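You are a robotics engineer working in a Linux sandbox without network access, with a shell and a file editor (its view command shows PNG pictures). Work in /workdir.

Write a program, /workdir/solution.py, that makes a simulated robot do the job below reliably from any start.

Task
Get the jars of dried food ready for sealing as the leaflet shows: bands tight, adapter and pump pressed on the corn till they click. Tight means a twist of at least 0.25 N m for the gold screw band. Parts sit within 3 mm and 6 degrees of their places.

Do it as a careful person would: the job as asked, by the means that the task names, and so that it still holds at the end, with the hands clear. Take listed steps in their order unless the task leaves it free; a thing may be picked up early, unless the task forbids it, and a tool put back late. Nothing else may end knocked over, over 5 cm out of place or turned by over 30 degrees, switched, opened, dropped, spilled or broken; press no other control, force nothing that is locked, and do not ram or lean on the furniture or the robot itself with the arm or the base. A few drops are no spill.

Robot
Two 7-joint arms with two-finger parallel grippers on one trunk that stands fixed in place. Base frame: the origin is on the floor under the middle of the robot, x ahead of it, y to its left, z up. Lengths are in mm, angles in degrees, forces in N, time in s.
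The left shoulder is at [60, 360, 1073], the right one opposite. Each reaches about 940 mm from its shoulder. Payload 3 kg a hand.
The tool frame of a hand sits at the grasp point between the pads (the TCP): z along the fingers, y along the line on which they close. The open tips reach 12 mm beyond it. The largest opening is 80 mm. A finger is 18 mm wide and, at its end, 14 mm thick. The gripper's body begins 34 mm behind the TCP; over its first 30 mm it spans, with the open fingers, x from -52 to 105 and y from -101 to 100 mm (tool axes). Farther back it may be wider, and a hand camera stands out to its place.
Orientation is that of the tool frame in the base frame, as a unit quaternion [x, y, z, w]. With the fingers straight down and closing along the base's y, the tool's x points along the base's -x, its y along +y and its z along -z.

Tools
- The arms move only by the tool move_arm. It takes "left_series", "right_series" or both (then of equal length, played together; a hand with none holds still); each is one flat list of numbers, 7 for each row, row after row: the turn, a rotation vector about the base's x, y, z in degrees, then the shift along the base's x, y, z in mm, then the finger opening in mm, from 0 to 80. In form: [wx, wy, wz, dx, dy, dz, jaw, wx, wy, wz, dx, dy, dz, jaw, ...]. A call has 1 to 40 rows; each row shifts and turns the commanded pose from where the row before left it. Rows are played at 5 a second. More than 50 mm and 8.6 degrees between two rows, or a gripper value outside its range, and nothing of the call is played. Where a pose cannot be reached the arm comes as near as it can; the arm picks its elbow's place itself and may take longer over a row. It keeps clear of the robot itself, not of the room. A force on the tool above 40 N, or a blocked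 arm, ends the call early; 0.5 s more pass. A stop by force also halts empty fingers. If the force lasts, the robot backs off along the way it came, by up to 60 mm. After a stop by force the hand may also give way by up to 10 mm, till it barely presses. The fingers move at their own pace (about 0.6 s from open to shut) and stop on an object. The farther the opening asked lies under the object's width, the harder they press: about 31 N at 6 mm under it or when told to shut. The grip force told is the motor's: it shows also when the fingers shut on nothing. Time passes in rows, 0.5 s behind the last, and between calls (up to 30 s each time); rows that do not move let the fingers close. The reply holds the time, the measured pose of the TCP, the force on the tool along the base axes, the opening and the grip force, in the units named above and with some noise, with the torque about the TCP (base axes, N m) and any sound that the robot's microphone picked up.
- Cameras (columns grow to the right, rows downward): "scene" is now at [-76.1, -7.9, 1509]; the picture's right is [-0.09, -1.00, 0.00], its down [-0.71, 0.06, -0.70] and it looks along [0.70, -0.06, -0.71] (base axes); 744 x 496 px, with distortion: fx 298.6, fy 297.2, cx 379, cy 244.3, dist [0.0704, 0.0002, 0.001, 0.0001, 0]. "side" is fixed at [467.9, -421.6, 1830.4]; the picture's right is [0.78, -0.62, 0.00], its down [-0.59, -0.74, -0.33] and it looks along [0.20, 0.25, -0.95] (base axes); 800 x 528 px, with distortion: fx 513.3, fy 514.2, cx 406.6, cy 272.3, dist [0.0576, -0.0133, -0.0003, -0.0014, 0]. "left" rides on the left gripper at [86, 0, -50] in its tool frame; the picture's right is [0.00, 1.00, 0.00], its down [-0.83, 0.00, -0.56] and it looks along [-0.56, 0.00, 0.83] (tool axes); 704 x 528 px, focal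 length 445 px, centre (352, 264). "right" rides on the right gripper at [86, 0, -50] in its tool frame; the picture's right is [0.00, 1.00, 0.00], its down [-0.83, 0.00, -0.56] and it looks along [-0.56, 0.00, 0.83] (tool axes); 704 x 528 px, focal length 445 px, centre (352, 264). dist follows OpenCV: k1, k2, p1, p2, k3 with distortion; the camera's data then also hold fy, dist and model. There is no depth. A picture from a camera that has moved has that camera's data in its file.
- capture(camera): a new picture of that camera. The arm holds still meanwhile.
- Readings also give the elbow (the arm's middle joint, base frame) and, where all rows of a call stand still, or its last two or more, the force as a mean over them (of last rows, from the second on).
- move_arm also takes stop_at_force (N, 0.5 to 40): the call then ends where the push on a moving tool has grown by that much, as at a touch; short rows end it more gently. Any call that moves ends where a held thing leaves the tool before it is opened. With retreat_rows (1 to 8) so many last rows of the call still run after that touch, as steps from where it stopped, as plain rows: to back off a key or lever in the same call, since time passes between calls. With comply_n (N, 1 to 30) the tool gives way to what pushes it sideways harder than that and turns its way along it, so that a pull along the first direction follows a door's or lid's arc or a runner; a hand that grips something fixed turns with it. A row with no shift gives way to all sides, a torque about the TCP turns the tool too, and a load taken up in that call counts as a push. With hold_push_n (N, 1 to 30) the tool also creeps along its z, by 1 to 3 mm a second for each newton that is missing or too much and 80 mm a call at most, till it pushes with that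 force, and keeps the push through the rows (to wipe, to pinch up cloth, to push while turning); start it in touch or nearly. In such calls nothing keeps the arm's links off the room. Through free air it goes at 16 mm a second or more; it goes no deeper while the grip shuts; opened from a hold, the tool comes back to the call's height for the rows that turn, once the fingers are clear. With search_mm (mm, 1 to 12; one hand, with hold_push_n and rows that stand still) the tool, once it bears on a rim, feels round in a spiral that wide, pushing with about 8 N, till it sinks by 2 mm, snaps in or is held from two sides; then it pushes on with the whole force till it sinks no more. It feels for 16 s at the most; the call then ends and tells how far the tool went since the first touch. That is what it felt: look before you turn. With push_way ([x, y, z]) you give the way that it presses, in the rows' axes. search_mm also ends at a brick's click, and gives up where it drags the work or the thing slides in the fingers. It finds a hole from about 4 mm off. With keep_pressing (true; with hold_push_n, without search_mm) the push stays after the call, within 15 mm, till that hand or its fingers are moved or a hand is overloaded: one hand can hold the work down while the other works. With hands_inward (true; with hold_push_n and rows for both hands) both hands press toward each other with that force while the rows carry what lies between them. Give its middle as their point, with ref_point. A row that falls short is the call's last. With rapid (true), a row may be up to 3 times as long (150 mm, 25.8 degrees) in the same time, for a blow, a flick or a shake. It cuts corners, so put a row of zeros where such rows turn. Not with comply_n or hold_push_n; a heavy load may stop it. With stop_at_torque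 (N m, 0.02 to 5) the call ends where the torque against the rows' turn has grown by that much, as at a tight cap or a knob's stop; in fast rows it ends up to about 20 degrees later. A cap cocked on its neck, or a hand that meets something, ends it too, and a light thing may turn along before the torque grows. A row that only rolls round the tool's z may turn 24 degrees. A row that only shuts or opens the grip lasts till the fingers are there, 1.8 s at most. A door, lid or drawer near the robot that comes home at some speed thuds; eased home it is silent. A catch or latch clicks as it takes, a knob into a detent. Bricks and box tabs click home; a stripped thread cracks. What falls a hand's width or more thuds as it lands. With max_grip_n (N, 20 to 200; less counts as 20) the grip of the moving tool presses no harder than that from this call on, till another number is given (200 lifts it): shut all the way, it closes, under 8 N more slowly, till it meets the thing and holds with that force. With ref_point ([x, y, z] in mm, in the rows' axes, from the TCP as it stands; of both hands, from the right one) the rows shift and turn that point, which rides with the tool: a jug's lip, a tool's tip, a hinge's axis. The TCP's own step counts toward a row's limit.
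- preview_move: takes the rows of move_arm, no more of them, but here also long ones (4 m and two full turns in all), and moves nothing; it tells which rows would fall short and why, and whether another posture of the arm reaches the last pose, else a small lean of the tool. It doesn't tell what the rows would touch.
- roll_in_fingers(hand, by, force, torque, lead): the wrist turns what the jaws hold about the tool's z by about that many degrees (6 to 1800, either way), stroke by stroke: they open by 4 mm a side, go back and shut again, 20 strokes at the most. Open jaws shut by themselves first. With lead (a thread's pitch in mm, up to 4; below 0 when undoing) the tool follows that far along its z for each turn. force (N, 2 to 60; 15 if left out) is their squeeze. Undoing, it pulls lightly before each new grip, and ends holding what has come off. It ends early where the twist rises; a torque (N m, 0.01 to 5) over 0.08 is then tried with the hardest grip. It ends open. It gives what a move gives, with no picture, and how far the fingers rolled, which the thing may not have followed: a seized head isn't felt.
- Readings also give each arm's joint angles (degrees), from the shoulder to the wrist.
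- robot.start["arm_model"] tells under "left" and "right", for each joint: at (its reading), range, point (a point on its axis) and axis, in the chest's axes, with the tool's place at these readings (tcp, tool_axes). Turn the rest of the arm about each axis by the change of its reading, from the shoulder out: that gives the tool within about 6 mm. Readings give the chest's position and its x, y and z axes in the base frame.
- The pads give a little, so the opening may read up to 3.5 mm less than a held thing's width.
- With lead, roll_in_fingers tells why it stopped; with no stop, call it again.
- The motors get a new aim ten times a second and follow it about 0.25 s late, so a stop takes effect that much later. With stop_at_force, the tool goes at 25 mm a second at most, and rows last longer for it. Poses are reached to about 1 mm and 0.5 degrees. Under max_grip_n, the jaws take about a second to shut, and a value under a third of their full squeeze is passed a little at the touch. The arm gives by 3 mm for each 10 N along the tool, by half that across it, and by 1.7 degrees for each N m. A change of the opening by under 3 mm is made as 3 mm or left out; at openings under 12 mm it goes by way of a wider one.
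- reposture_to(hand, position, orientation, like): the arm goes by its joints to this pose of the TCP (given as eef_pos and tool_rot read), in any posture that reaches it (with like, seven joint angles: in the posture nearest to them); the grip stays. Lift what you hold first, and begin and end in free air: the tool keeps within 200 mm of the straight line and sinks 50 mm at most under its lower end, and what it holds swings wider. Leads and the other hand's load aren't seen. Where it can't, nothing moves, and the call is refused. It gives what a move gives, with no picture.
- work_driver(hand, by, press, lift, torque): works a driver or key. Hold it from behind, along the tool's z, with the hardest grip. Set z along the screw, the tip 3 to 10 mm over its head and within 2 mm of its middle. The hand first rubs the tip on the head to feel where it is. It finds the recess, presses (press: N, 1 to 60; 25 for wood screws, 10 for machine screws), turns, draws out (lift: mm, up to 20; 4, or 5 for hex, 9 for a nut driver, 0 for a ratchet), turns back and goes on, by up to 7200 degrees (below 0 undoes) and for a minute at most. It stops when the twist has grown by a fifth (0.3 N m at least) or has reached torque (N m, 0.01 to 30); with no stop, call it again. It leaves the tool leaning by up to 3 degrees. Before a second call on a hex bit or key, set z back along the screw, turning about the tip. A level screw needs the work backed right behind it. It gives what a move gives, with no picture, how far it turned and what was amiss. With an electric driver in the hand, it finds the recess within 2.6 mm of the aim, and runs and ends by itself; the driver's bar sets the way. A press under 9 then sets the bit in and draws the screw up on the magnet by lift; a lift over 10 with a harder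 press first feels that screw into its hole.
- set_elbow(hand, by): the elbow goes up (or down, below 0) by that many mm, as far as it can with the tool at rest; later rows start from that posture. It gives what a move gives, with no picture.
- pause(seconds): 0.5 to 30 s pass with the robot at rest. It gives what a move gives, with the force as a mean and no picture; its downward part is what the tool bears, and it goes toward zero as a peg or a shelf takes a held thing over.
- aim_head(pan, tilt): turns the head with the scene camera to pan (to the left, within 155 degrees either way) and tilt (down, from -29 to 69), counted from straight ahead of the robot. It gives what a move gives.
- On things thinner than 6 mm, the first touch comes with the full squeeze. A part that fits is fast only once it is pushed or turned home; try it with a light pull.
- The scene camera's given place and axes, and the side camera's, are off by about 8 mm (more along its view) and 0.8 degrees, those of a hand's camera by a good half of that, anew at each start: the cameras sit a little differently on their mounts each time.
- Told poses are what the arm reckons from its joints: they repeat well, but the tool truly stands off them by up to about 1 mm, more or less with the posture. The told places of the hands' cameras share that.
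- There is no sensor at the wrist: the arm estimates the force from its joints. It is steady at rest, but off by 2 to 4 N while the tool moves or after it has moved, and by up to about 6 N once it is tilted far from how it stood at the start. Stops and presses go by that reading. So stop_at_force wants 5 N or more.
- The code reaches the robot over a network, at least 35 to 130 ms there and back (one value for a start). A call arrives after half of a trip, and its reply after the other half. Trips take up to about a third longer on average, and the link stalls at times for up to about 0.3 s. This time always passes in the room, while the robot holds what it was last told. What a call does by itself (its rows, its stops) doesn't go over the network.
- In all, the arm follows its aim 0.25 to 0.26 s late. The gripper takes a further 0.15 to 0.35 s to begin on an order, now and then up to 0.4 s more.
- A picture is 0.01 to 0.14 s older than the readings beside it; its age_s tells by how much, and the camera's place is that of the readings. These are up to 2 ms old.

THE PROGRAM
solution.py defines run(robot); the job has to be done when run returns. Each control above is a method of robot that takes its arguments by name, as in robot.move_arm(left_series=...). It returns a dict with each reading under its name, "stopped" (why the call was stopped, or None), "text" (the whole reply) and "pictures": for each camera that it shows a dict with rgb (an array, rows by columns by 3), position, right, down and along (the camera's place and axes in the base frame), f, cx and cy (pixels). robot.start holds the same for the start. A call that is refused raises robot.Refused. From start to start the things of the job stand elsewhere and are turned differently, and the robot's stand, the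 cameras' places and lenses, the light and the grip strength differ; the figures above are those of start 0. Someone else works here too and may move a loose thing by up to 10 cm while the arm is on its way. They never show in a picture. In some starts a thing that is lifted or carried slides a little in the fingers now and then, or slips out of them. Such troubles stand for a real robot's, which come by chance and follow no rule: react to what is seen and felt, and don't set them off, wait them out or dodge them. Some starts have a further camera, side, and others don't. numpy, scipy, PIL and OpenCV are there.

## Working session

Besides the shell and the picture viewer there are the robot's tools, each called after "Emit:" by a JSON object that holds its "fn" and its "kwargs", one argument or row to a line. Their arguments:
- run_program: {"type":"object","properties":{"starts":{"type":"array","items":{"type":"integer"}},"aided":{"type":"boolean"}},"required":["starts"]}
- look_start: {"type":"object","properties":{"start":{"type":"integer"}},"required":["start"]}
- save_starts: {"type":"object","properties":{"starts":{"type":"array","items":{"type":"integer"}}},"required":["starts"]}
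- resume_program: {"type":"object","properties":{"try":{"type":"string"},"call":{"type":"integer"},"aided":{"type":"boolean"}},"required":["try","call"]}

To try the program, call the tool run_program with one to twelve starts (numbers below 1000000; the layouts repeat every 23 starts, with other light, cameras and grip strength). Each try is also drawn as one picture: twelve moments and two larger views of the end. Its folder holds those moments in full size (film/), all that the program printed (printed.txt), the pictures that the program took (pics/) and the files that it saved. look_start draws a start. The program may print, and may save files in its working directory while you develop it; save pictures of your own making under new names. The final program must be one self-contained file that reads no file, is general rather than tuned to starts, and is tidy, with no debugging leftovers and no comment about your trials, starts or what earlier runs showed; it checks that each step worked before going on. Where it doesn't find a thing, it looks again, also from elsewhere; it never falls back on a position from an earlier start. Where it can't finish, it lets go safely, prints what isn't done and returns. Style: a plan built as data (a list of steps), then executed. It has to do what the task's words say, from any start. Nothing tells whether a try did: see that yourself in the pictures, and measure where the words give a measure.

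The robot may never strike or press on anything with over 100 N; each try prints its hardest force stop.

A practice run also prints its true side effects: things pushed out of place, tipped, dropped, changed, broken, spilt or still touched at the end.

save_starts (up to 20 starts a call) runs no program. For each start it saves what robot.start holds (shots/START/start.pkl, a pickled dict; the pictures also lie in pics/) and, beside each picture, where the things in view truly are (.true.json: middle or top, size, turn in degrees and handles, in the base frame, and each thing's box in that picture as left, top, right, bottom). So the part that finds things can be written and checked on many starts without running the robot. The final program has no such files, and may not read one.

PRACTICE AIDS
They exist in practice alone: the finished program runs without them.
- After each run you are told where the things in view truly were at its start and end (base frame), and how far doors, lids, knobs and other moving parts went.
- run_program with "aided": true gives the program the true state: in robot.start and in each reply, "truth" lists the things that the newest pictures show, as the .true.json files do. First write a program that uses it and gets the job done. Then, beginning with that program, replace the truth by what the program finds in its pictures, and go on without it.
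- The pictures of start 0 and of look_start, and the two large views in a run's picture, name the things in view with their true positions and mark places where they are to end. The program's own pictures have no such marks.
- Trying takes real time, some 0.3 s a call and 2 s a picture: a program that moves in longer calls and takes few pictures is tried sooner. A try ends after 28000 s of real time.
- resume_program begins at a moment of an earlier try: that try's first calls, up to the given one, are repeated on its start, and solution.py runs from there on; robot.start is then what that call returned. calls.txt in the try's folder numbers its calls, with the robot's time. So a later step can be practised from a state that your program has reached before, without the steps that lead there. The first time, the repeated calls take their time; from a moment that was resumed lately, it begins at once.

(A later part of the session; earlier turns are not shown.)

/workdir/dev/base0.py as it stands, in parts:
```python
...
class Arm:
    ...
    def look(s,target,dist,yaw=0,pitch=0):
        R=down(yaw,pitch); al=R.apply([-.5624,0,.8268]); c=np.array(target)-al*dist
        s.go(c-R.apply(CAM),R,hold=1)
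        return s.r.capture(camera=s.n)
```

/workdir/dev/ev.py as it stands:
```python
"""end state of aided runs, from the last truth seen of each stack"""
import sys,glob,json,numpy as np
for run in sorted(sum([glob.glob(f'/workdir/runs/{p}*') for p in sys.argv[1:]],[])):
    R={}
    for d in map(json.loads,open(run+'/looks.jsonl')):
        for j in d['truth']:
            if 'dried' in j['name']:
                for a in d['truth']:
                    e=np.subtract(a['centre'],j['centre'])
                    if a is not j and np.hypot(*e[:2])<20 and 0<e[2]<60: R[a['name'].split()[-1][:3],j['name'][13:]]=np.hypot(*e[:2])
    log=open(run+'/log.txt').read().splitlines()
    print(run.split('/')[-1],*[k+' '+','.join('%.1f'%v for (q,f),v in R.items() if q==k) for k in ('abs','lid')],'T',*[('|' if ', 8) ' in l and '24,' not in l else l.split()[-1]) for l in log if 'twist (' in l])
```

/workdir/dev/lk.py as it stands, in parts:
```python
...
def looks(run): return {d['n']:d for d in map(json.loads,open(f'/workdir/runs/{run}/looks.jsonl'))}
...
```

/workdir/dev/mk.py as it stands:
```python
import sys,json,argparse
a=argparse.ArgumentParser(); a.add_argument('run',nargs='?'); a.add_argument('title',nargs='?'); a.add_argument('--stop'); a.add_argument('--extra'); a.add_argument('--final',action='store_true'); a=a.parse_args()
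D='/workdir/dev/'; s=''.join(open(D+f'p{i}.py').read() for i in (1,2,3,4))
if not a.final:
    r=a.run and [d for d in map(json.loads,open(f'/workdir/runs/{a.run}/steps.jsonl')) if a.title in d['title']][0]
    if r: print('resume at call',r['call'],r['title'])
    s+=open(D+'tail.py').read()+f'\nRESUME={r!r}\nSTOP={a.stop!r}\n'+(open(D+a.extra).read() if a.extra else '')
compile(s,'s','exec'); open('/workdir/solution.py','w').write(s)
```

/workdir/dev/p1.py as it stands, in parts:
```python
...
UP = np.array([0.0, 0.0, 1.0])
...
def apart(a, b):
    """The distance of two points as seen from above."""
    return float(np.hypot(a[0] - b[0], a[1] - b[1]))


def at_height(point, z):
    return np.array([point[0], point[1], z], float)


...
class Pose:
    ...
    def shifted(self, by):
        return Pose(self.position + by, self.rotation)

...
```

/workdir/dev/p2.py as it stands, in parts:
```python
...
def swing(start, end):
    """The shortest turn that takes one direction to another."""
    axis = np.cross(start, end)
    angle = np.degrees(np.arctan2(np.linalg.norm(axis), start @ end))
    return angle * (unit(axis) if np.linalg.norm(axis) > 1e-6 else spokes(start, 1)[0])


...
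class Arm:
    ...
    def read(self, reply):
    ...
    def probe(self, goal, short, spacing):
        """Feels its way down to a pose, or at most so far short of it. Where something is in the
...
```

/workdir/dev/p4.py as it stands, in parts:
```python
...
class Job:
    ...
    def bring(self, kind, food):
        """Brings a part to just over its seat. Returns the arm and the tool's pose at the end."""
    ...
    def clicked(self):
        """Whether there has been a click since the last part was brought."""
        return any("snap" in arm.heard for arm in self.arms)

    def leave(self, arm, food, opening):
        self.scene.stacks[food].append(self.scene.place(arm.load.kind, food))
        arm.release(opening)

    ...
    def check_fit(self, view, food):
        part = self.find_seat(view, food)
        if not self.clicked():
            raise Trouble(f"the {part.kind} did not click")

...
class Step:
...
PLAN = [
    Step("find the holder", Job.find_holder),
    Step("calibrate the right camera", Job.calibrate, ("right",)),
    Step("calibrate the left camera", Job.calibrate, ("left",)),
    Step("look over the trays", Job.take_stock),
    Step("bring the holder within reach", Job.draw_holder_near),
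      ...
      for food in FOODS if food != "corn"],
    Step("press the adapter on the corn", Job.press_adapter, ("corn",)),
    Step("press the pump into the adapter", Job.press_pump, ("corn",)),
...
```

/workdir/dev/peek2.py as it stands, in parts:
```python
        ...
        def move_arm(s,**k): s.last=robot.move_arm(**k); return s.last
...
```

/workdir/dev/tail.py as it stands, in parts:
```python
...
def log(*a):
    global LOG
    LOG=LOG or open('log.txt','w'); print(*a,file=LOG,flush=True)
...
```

Emit:
{"fn": "run_program", "kwargs": {
  "starts": [131,32,20,54,13,49,31,40],
  "aided": true
}}

```text
start 131: the program ran to its end; ended at 268 s after 123 calls; force stops 0; side effects: none; picture: runs/067_start131/film.png
truly, at the start (base frame, mm): jar holder middle [775.0, -177.0, 758.0], turned -95.0 degrees; jar of dried corn middle [654.0, 38.0, 793.0], turned -86.0 degrees; oxygen absorber middle [622.0, 210.0, 752.0], turned -28.0 degrees; gold jar lid middle [641.0, -375.0, 758.0], turned -90.0 degrees; jar of dried peas middle [647.0, 138.0, 793.0], turned -86.0 degrees; oxygen absorber middle [664.0, 271.0, 752.0], turned -173.0 degrees; gold jar lid middle [641.0, -475.0, 758.0], turned -90.0 degrees; jar of dried carrots middle [757.0, 45.0, 793.0], turned -86.0 degrees; oxygen absorber middle [768.0, 251.0, 752.0], turned -86.0 degrees; gold jar lid middle [745.0, -375.0, 758.0], turned -90.0 degrees; jar of dried beets middle [754.0, 174.0, 793.0], turned 180.0 degrees; oxygen absorber middle [864.0, 259.0, 752.0], turned 154.0 degrees; gold jar lid middle [745.0, -475.0, 758.0], turned -90.0 degrees; gold screw band middle [641.0, -575.0, 753.0], turned -90.0 degrees; gold screw band middle [745.0, -575.0, 753.0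], turned -90.0 degrees; gold screw band middle [835.0, -523.0, 753.0], turned -170.0 degrees
truly, at the end (base frame, mm): jar holder middle [644.0, -150.0, 758.0], turned -95.0 degrees; jar of dried corn middle [584.0, -202.0, 808.0], turned 173.0 degrees; oxygen absorber middle [622.0, 210.0, 752.0], turned -28.0 degrees; gold jar lid middle [641.0, -375.0, 758.0], turned -90.0 degrees; jar of dried peas middle [647.0, 138.0, 793.0], turned -86.0 degrees; oxygen absorber middle [583.0, -203.0, 835.0], turned -158.0 degrees; gold jar lid middle [641.0, -475.0, 758.0], turned -90.0 degrees; jar of dried carrots middle [757.0, 45.0, 793.0], turned -86.0 degrees; oxygen absorber middle [768.0, 251.0, 752.0], turned -86.0 degrees; gold jar lid middle [745.0, -375.0, 758.0], turned -90.0 degrees; jar of dried beets middle [754.0, 174.0, 793.0], turned 180.0 degrees; oxygen absorber middle [864.0, 259.0, 752.0], turned 154.0 degrees; gold jar lid middle [584.0, -203.0, 857.0], turned -59.0 degrees; gold screw band middle [641.0, -575.0, 753.0], turned -90.0 degrees; gold screw band middle [745.0, -575.0, 753.0], turned -90.0 degrees; gold screw band middle [835.0, -523.0, 753.0], turned -170.0 degrees
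The jars are ready for sealing.

start 32: the program ran to its end; ended at 266 s after 123 calls; force stops 1, the hardest at 40 N; side effects: none; picture: runs/067_start32/film.png
truly, at the start (base frame, mm): jar holder middle [729.0, 35.0, 758.0], turned -100.0 degrees; jar of dried corn middle [604.0, 238.0, 793.0], turned -89.0 degrees; oxygen absorber middle [596.0, 462.0, 752.0], turned 77.0 degrees; gold jar lid middle [574.0, -177.0, 758.0], turned -88.0 degrees; jar of dried peas middle [614.0, 339.0, 793.0], turned -98.0 degrees; oxygen absorber middle [665.0, 428.0, 752.0], turned 136.0 degrees; gold jar lid middle [577.0, -277.0, 758.0], turned -88.0 degrees; jar of dried carrots middle [708.0, 240.0, 793.0], turned -89.0 degrees; oxygen absorber middle [737.0, 475.0, 752.0], turned 97.0 degrees; gold jar lid middle [678.0, -173.0, 758.0], turned -88.0 degrees; jar of dried beets middle [705.0, 340.0, 793.0], turned -89.0 degrees; oxygen absorber middle [829.0, 431.0, 752.0], turned 153.0 degrees; gold jar lid middle [681.0, -273.0, 758.0], turned -88.0 degrees; gold screw band middle [581.0, -377.0, 753.0], turned -88.0 degrees; gold screw band middle [685.0, -373.0, 753.0], turned -88.0 degrees; gold screw band middle [783.0, -310.0, 753.0], turned -46.0 degrees
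truly, at the end (base frame, mm): jar holder middle [638.0, 35.0, 758.0], turned -99.0 degrees; jar of dried corn middle [575.0, -13.0, 808.0], turned -118.0 degrees; oxygen absorber middle [575.0, -14.0, 836.0], turned 88.0 degrees; gold jar lid middle [574.0, -177.0, 758.0], turned -88.0 degrees; jar of dried peas middle [614.0, 339.0, 793.0], turned -98.0 degrees; oxygen absorber middle [665.0, 428.0, 752.0], turned 136.0 degrees; gold jar lid middle [577.0, -277.0, 758.0], turned -88.0 degrees; jar of dried carrots middle [708.0, 240.0, 793.0], turned -89.0 degrees; oxygen absorber middle [737.0, 475.0, 752.0], turned 97.0 degrees; gold jar lid middle [678.0, -173.0, 758.0], turned -88.0 degrees; jar of dried beets middle [705.0, 340.0, 793.0], turned -89.0 degrees; oxygen absorber middle [829.0, 431.0, 752.0], turned 153.0 degrees; gold jar lid middle [575.0, -14.0, 857.0], turned -51.0 degrees; gold screw band middle [581.0, -377.0, 753.0], turned -88.0 degrees; gold screw band middle [685.0, -373.0, 753.0], turned -88.0 degrees; gold screw band middle [783.0, -310.0, 753.0], turned -46.0 degrees
The jars are ready for sealing.

start 20: the program ran to its end; ended at 274 s after 127 calls; force stops 0; side effects: none; picture: runs/067_start20/film.png
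truly, at the start (base frame, mm): jar holder middle [712.0, -120.0, 758.0], turned -7.0 degrees; jar of dried corn middle [535.0, 71.0, 793.0], turned -109.0 degrees; oxygen absorber middle [530.0, 290.0, 752.0], turned -90.0 degrees; gold jar lid middle [541.0, -325.0, 758.0], turned -90.0 degrees; jar of dried peas middle [533.0, 200.0, 793.0], turned -46.0 degrees; oxygen absorber middle [588.0, 311.0, 752.0], turned 167.0 degrees; gold jar lid middle [541.0, -425.0, 758.0], turned -90.0 degrees; jar of dried carrots middle [645.0, 85.0, 793.0], turned -90.0 degrees; oxygen absorber middle [722.0, 218.0, 752.0], turned 169.0 degrees; gold jar lid middle [645.0, -325.0, 758.0], turned -90.0 degrees; jar of dried beets middle [645.0, 185.0, 793.0], turned -90.0 degrees; oxygen absorber middle [742.0, 301.0, 752.0], turned -116.0 degrees; gold jar lid middle [645.0, -425.0, 758.0], turned -90.0 degrees; gold screw band middle [541.0, -525.0, 753.0], turned -90.0 degrees; gold screw band middle [645.0, -525.0, 753.0], turned -90.0 degrees; gold screw band middle [746.0, -451.0, 753.0], turned -139.0 degrees
truly, at the end (base frame, mm): jar holder middle [674.0, -119.0, 758.0], turned -7.0 degrees; jar of dried corn middle [724.0, -180.0, 808.0], turned -99.0 degrees; oxygen absorber middle [530.0, 290.0, 752.0], turned -90.0 degrees; gold jar lid middle [541.0, -325.0, 758.0], turned -90.0 degrees; jar of dried peas middle [533.0, 200.0, 793.0], turned -46.0 degrees; oxygen absorber middle [588.0, 311.0, 752.0], turned 167.0 degrees; gold jar lid middle [541.0, -425.0, 758.0], turned -90.0 degrees; jar of dried carrots middle [645.0, 85.0, 793.0], turned -90.0 degrees; oxygen absorber middle [722.0, 218.0, 752.0], turned 168.0 degrees; gold jar lid middle [645.0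, -325.0, 758.0], turned -90.0 degrees; jar of dried beets middle [645.0, 185.0, 793.0], turned -90.0 degrees; oxygen absorber middle [723.0, -179.0, 835.0], turned -65.0 degrees; gold jar lid middle [724.0, -180.0, 857.0], turned -71.0 degrees; gold screw band middle [541.0, -525.0, 753.0], turned -90.0 degrees; gold screw band middle [645.0, -525.0, 753.0], turned -90.0 degrees; gold screw band middle [746.0, -451.0, 753.0], turned -139.0 degrees
The jars are ready for sealing.

start 54: the program ran to its end; ended at 262 s after 121 calls; force stops 0; side effects: none; picture: runs/067_start54/film.png
truly, at the start (base frame, mm): jar holder middle [693.0, -29.0, 758.0], turned -92.0 degrees; jar of dried corn middle [541.0, 185.0, 793.0], turned -90.0 degrees; oxygen absorber middle [526.0, 411.0, 752.0], turned -61.0 degrees; gold jar lid middle [521.0, -227.0, 758.0], turned -89.0 degrees; jar of dried peas middle [541.0, 285.0, 793.0], turned -90.0 degrees; oxygen absorber middle [617.0, 404.0, 752.0], turned -12.0 degrees; gold jar lid middle [522.0, -327.0, 758.0], turned -89.0 degrees; jar of dried carrots middle [645.0, 185.0, 793.0], turned -90.0 degrees; oxygen absorber middle [676.0, 370.0, 752.0], turned 167.0 degrees; gold jar lid middle [625.0, -226.0, 758.0], turned -89.0 degrees; jar of dried beets middle [645.0, 285.0, 793.0], turned -90.0 degrees; oxygen absorber middle [771.0, 380.0, 752.0], turned -63.0 degrees; gold jar lid middle [626.0, -326.0, 758.0], turned -89.0 degrees; gold screw band middle [523.0, -427.0, 753.0], turned -89.0 degrees; gold screw band middle [627.0, -426.0, 753.0], turned -89.0 degrees; gold screw band middle [715.0, -387.0, 753.0], turned -83.0 degrees
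truly, at the end (base frame, mm): jar holder middle [680.0, -27.0, 758.0], turned -92.0 degrees; jar of dried corn middle [623.0, -82.0, 808.0], turned -120.0 degrees; oxygen absorber middle [526.0, 411.0, 752.0], turned -61.0 degrees; gold jar lid middle [521.0, -227.0, 758.0], turned -89.0 degrees; jar of dried peas middle [541.0, 285.0, 793.0], turned -90.0 degrees; oxygen absorber middle [617.0, 404.0, 752.0], turned -12.0 degrees; gold jar lid middle [522.0, -327.0, 758.0], turned -89.0 degrees; jar of dried carrots middle [645.0, 185.0, 793.0], turned -90.0 degrees; oxygen absorber middle [676.0, 370.0, 752.0], turned 167.0 degrees; gold jar lid middle [625.0, -226.0, 758.0], turned -89.0 degrees; jar of dried beets middle [645.0, 285.0, 793.0], turned -90.0 degrees; oxygen absorber middle [623.0, -83.0, 835.0], turned -143.0 degrees; gold jar lid middle [623.0, -82.0, 857.0], turned -59.0 degrees; gold screw band middle [523.0, -427.0, 753.0], turned -89.0 degrees; gold screw band middle [627.0, -426.0, 753.0], turned -89.0 degrees; gold screw band middle [715.0, -387.0, 753.0], turned -83.0 degrees
The jars are ready for sealing.

start 13: the program ran to its end; ended at 410 s after 178 calls; force stops 0; side effects: none; picture: runs/067_start13/film.png
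truly, at the start (base frame, mm): jar holder middle [817.0, -123.0, 758.0], turned -90.0 degrees; jar of dried corn middle [641.0, 85.0, 793.0], turned -90.0 degrees; oxygen absorber middle [605.0, 307.0, 752.0], turned -130.0 degrees; gold jar lid middle [636.0, -309.0, 758.0], turned -92.0 degrees; jar of dried peas middle [641.0, 185.0, 793.0], turned -90.0 degrees; oxygen absorber middle [703.0, 263.0, 752.0], turned -11.0 degrees; gold jar lid middle [632.0, -409.0, 758.0], turned -92.0 degrees; jar of dried carrots middle [745.0, 85.0, 793.0], turned -90.0 degrees; oxygen absorber middle [771.0, 263.0, 752.0], turned 20.0 degrees; gold jar lid middle [740.0, -313.0, 758.0], turned -92.0 degrees; jar of dried beets middle [745.0, 185.0, 793.0], turned -90.0 degrees; oxygen absorber middle [858.0, 220.0, 752.0], turned -162.0 degrees; gold jar lid middle [736.0, -413.0, 758.0], turned -92.0 degrees; gold screw band middle [628.0, -509.0, 753.0], turned -92.0 degrees; gold screw band middle [727.0, -502.0, 753.0], turned 74.0 degrees; gold screw band middle [836.0, -517.0, 753.0], turned -92.0 degrees
truly, at the end (base frame, mm): jar holder middle [683.0, -99.0, 758.0], turned -89.0 degrees; jar of dried corn middle [630.0, -158.0, 808.0], turned -170.0 degrees; oxygen absorber middle [605.0, 307.0, 752.0], turned -130.0 degrees; gold jar lid middle [636.0, -309.0, 758.0], turned -92.0 degrees; jar of dried peas middle [641.0, 185.0, 793.0], turned -90.0 degrees; oxygen absorber middle [703.0, 263.0, 752.0], turned -11.0 degrees; gold jar lid middle [632.0, -409.0, 758.0], turned -92.0 degrees; jar of dried carrots middle [745.0, 85.0, 793.0], turned -90.0 degrees; oxygen absorber middle [771.0, 263.0, 752.0], turned 20.0 degrees; gold jar lid middle [740.0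, -313.0, 758.0], turned -92.0 degrees; jar of dried beets middle [745.0, 185.0, 793.0], turned -90.0 degrees; oxygen absorber middle [629.0, -161.0, 835.0], turned 127.0 degrees; gold jar lid middle [629.0, -159.0, 857.0], turned -81.0 degrees; gold screw band middle [628.0, -509.0, 753.0], turned -92.0 degrees; gold screw band middle [727.0, -502.0, 753.0], turned 74.0 degrees; gold screw band middle [836.0, -517.0, 753.0], turned -92.0 degrees
bring the holder within reach: the fingers met something on their way in
lay an absorber on the corn: the absorber is not to be seen in the jar
The jars are ready for sealing.

start 49: the program ran to its end; ended at 258 s after 121 calls; force stops 0; side effects: none; picture: runs/067_start49/film.png
truly, at the start (base frame, mm): jar holder middle [709.0, -174.0, 758.0], turned -84.0 degrees; jar of dried corn middle [591.0, 35.0, 793.0], turned -90.0 degrees; oxygen absorber middle [510.0, 120.0, 748.0], turned -62.0 degrees; gold jar lid middle [592.0, -371.0, 758.0], turned -92.0 degrees; jar of dried peas middle [591.0, 135.0, 793.0], turned -90.0 degrees; oxygen absorber middle [579.0, 224.0, 752.0], turned -93.0 degrees; gold jar lid middle [589.0, -471.0, 758.0], turned -92.0 degrees; jar of dried carrots middle [695.0, 35.0, 793.0], turned -90.0 degrees; oxygen absorber middle [720.0, 240.0, 752.0], turned -90.0 degrees; gold jar lid middle [696.0, -374.0, 758.0], turned -92.0 degrees; jar of dried beets middle [695.0, 135.0, 793.0], turned -90.0 degrees; oxygen absorber middle [820.0, 221.0, 752.0], turned 59.0 degrees; gold jar lid middle [693.0, -474.0, 758.0], turned -92.0 degrees; gold screw band middle [586.0, -571.0, 753.0], turned -92.0 degrees; gold screw band middle [690.0, -574.0, 753.0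], turned -92.0 degrees; gold screw band middle [803.0, -533.0, 753.0], turned -167.0 degrees
truly, at the end (base frame, mm): jar holder middle [630.0, -165.0, 758.0], turned -84.0 degrees; jar of dried corn middle [581.0, -228.0, 808.0], turned 150.0 degrees; oxygen absorber middle [510.0, 120.0, 748.0], turned -62.0 degrees; gold jar lid middle [592.0, -371.0, 758.0], turned -92.0 degrees; jar of dried peas middle [591.0, 135.0, 793.0], turned -90.0 degrees; oxygen absorber middle [579.0, 224.0, 752.0], turned -93.0 degrees; gold jar lid middle [589.0, -471.0, 758.0], turned -92.0 degrees; jar of dried carrots middle [695.0, 35.0, 793.0], turned -90.0 degrees; oxygen absorber middle [582.0, -230.0, 835.0], turned -110.0 degrees; gold jar lid middle [696.0, -374.0, 758.0], turned -92.0 degrees; jar of dried beets middle [695.0, 135.0, 793.0], turned -90.0 degrees; oxygen absorber middle [820.0, 221.0, 752.0], turned 59.0 degrees; gold jar lid middle [581.0, -229.0, 857.0], turned -75.0 degrees; gold screw band middle [586.0, -571.0, 753.0], turned -92.0 degrees; gold screw band middle [690.0, -574.0, 753.0], turned -92.0 degrees; gold screw band middle [803.0, -533.0, 753.0], turned -167.0 degrees
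The jars are ready for sealing.

start 31: the program ran to its end; ended at 341 s after 150 calls; force stops 0; side effects: none; picture: runs/067_start31/film.png
truly, at the start (base frame, mm): jar holder middle [693.0, -30.0, 758.0], turned -92.0 degrees; jar of dried corn middle [541.0, 185.0, 793.0], turned -90.0 degrees; oxygen absorber middle [526.0, 411.0, 752.0], turned -61.0 degrees; gold jar lid middle [521.0, -227.0, 758.0], turned -89.0 degrees; jar of dried peas middle [541.0, 285.0, 793.0], turned -90.0 degrees; oxygen absorber middle [617.0, 404.0, 752.0], turned -12.0 degrees; gold jar lid middle [522.0, -327.0, 758.0], turned -89.0 degrees; jar of dried carrots middle [645.0, 185.0, 793.0], turned -90.0 degrees; oxygen absorber middle [676.0, 370.0, 752.0], turned 167.0 degrees; gold jar lid middle [625.0, -226.0, 758.0], turned -89.0 degrees; jar of dried beets middle [645.0, 285.0, 793.0], turned -90.0 degrees; oxygen absorber middle [771.0, 380.0, 752.0], turned -63.0 degrees; gold jar lid middle [626.0, -326.0, 758.0], turned -89.0 degrees; gold screw band middle [523.0, -427.0, 753.0], turned -89.0 degrees; gold screw band middle [627.0, -426.0, 753.0], turned -89.0 degrees; gold screw band middle [715.0, -387.0, 753.0], turned -83.0 degrees
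truly, at the end (base frame, mm): jar holder middle [679.0, -26.0, 758.0], turned -92.0 degrees; jar of dried corn middle [622.0, -81.0, 808.0], turned -120.0 degrees; oxygen absorber middle [526.0, 411.0, 752.0], turned -61.0 degrees; gold jar lid middle [521.0, -227.0, 758.0], turned -89.0 degrees; jar of dried peas middle [541.0, 285.0, 793.0], turned -90.0 degrees; oxygen absorber middle [621.0, -82.0, 835.0], turned -2.0 degrees; gold jar lid middle [522.0, -327.0, 758.0], turned -89.0 degrees; jar of dried carrots middle [645.0, 185.0, 793.0], turned -90.0 degrees; oxygen absorber middle [676.0, 370.0, 752.0], turned 167.0 degrees; gold jar lid middle [625.0, -226.0, 758.0], turned -89.0 degrees; jar of dried beets middle [645.0, 285.0, 793.0], turned -90.0 degrees; oxygen absorber middle [715.0, 300.0, 752.0], turned -63.0 degrees; gold jar lid middle [622.0, -81.0, 857.0], turned -59.0 degrees; gold screw band middle [523.0, -427.0, 753.0], turned -89.0 degrees; gold screw band middle [627.0, -426.0, 753.0], turned -89.0 degrees; gold screw band middle [715.0, -387.0, 753.0], turned -83.0 degrees
lay an absorber on the corn: the jaws shut to 0 mm instead of 34 mm
The jars are ready for sealing.

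start 40: the program ran to its end; ended at 240 s after 112 calls; force stops 0; side effects: none; picture: runs/067_start40/film.png
truly, at the start (base frame, mm): jar holder middle [620.0, -68.0, 758.0], turned -176.0 degrees; jar of dried corn middle [591.0, 135.0, 793.0], turned -90.0 degrees; oxygen absorber middle [576.0, 312.0, 752.0], turned 160.0 degrees; gold jar lid middle [602.0, -277.0, 758.0], turned -87.0 degrees; jar of dried peas middle [605.0, 229.0, 793.0], turned -6.0 degrees; oxygen absorber middle [634.0, 317.0, 752.0], turned 99.0 degrees; gold jar lid middle [608.0, -377.0, 758.0], turned -87.0 degrees; jar of dried carrots middle [695.0, 135.0, 793.0], turned -90.0 degrees; oxygen absorber middle [776.0, 281.0, 752.0], turned -176.0 degrees; gold jar lid middle [706.0, -271.0, 758.0], turned -87.0 degrees; jar of dried beets middle [695.0, 235.0, 793.0], turned -90.0 degrees; oxygen absorber middle [837.0, 338.0, 752.0], turned -155.0 degrees; gold jar lid middle [711.0, -371.0, 758.0], turned -87.0 degrees; gold screw band middle [613.0, -476.0, 753.0], turned -87.0 degrees; gold screw band middle [717.0, -470.0, 753.0], turned -87.0 degrees; gold screw band middle [826.0, -384.0, 753.0], turned -132.0 degrees
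truly, at the end (base frame, mm): jar holder middle [620.0, -68.0, 758.0], turned -176.0 degrees; jar of dried corn middle [559.0, -17.0, 808.0], turned -120.0 degrees; oxygen absorber middle [576.0, 312.0, 752.0], turned 160.0 degrees; gold jar lid middle [602.0, -277.0, 758.0], turned -87.0 degrees; jar of dried peas middle [605.0, 229.0, 793.0], turned -6.0 degrees; oxygen absorber middle [634.0, 317.0, 752.0], turned 99.0 degrees; gold jar lid middle [608.0, -377.0, 758.0], turned -87.0 degrees; jar of dried carrots middle [695.0, 135.0, 793.0], turned -90.0 degrees; oxygen absorber middle [776.0, 281.0, 752.0], turned -176.0 degrees; gold jar lid middle [706.0, -271.0, 758.0], turned -87.0 degrees; jar of dried beets middle [695.0, 235.0, 793.0], turned -90.0 degrees; oxygen absorber middle [560.0, -18.0, 835.0], turned 125.0 degrees; gold jar lid middle [559.0, -18.0, 857.0], turned -56.0 degrees; gold screw band middle [613.0, -476.0, 753.0], turned -87.0 degrees; gold screw band middle [717.0, -470.0, 753.0], turned -87.0 degrees; gold screw band middle [826.0, -384.0, 753.0], turned -132.0 degrees
The jars are ready for sealing.
```

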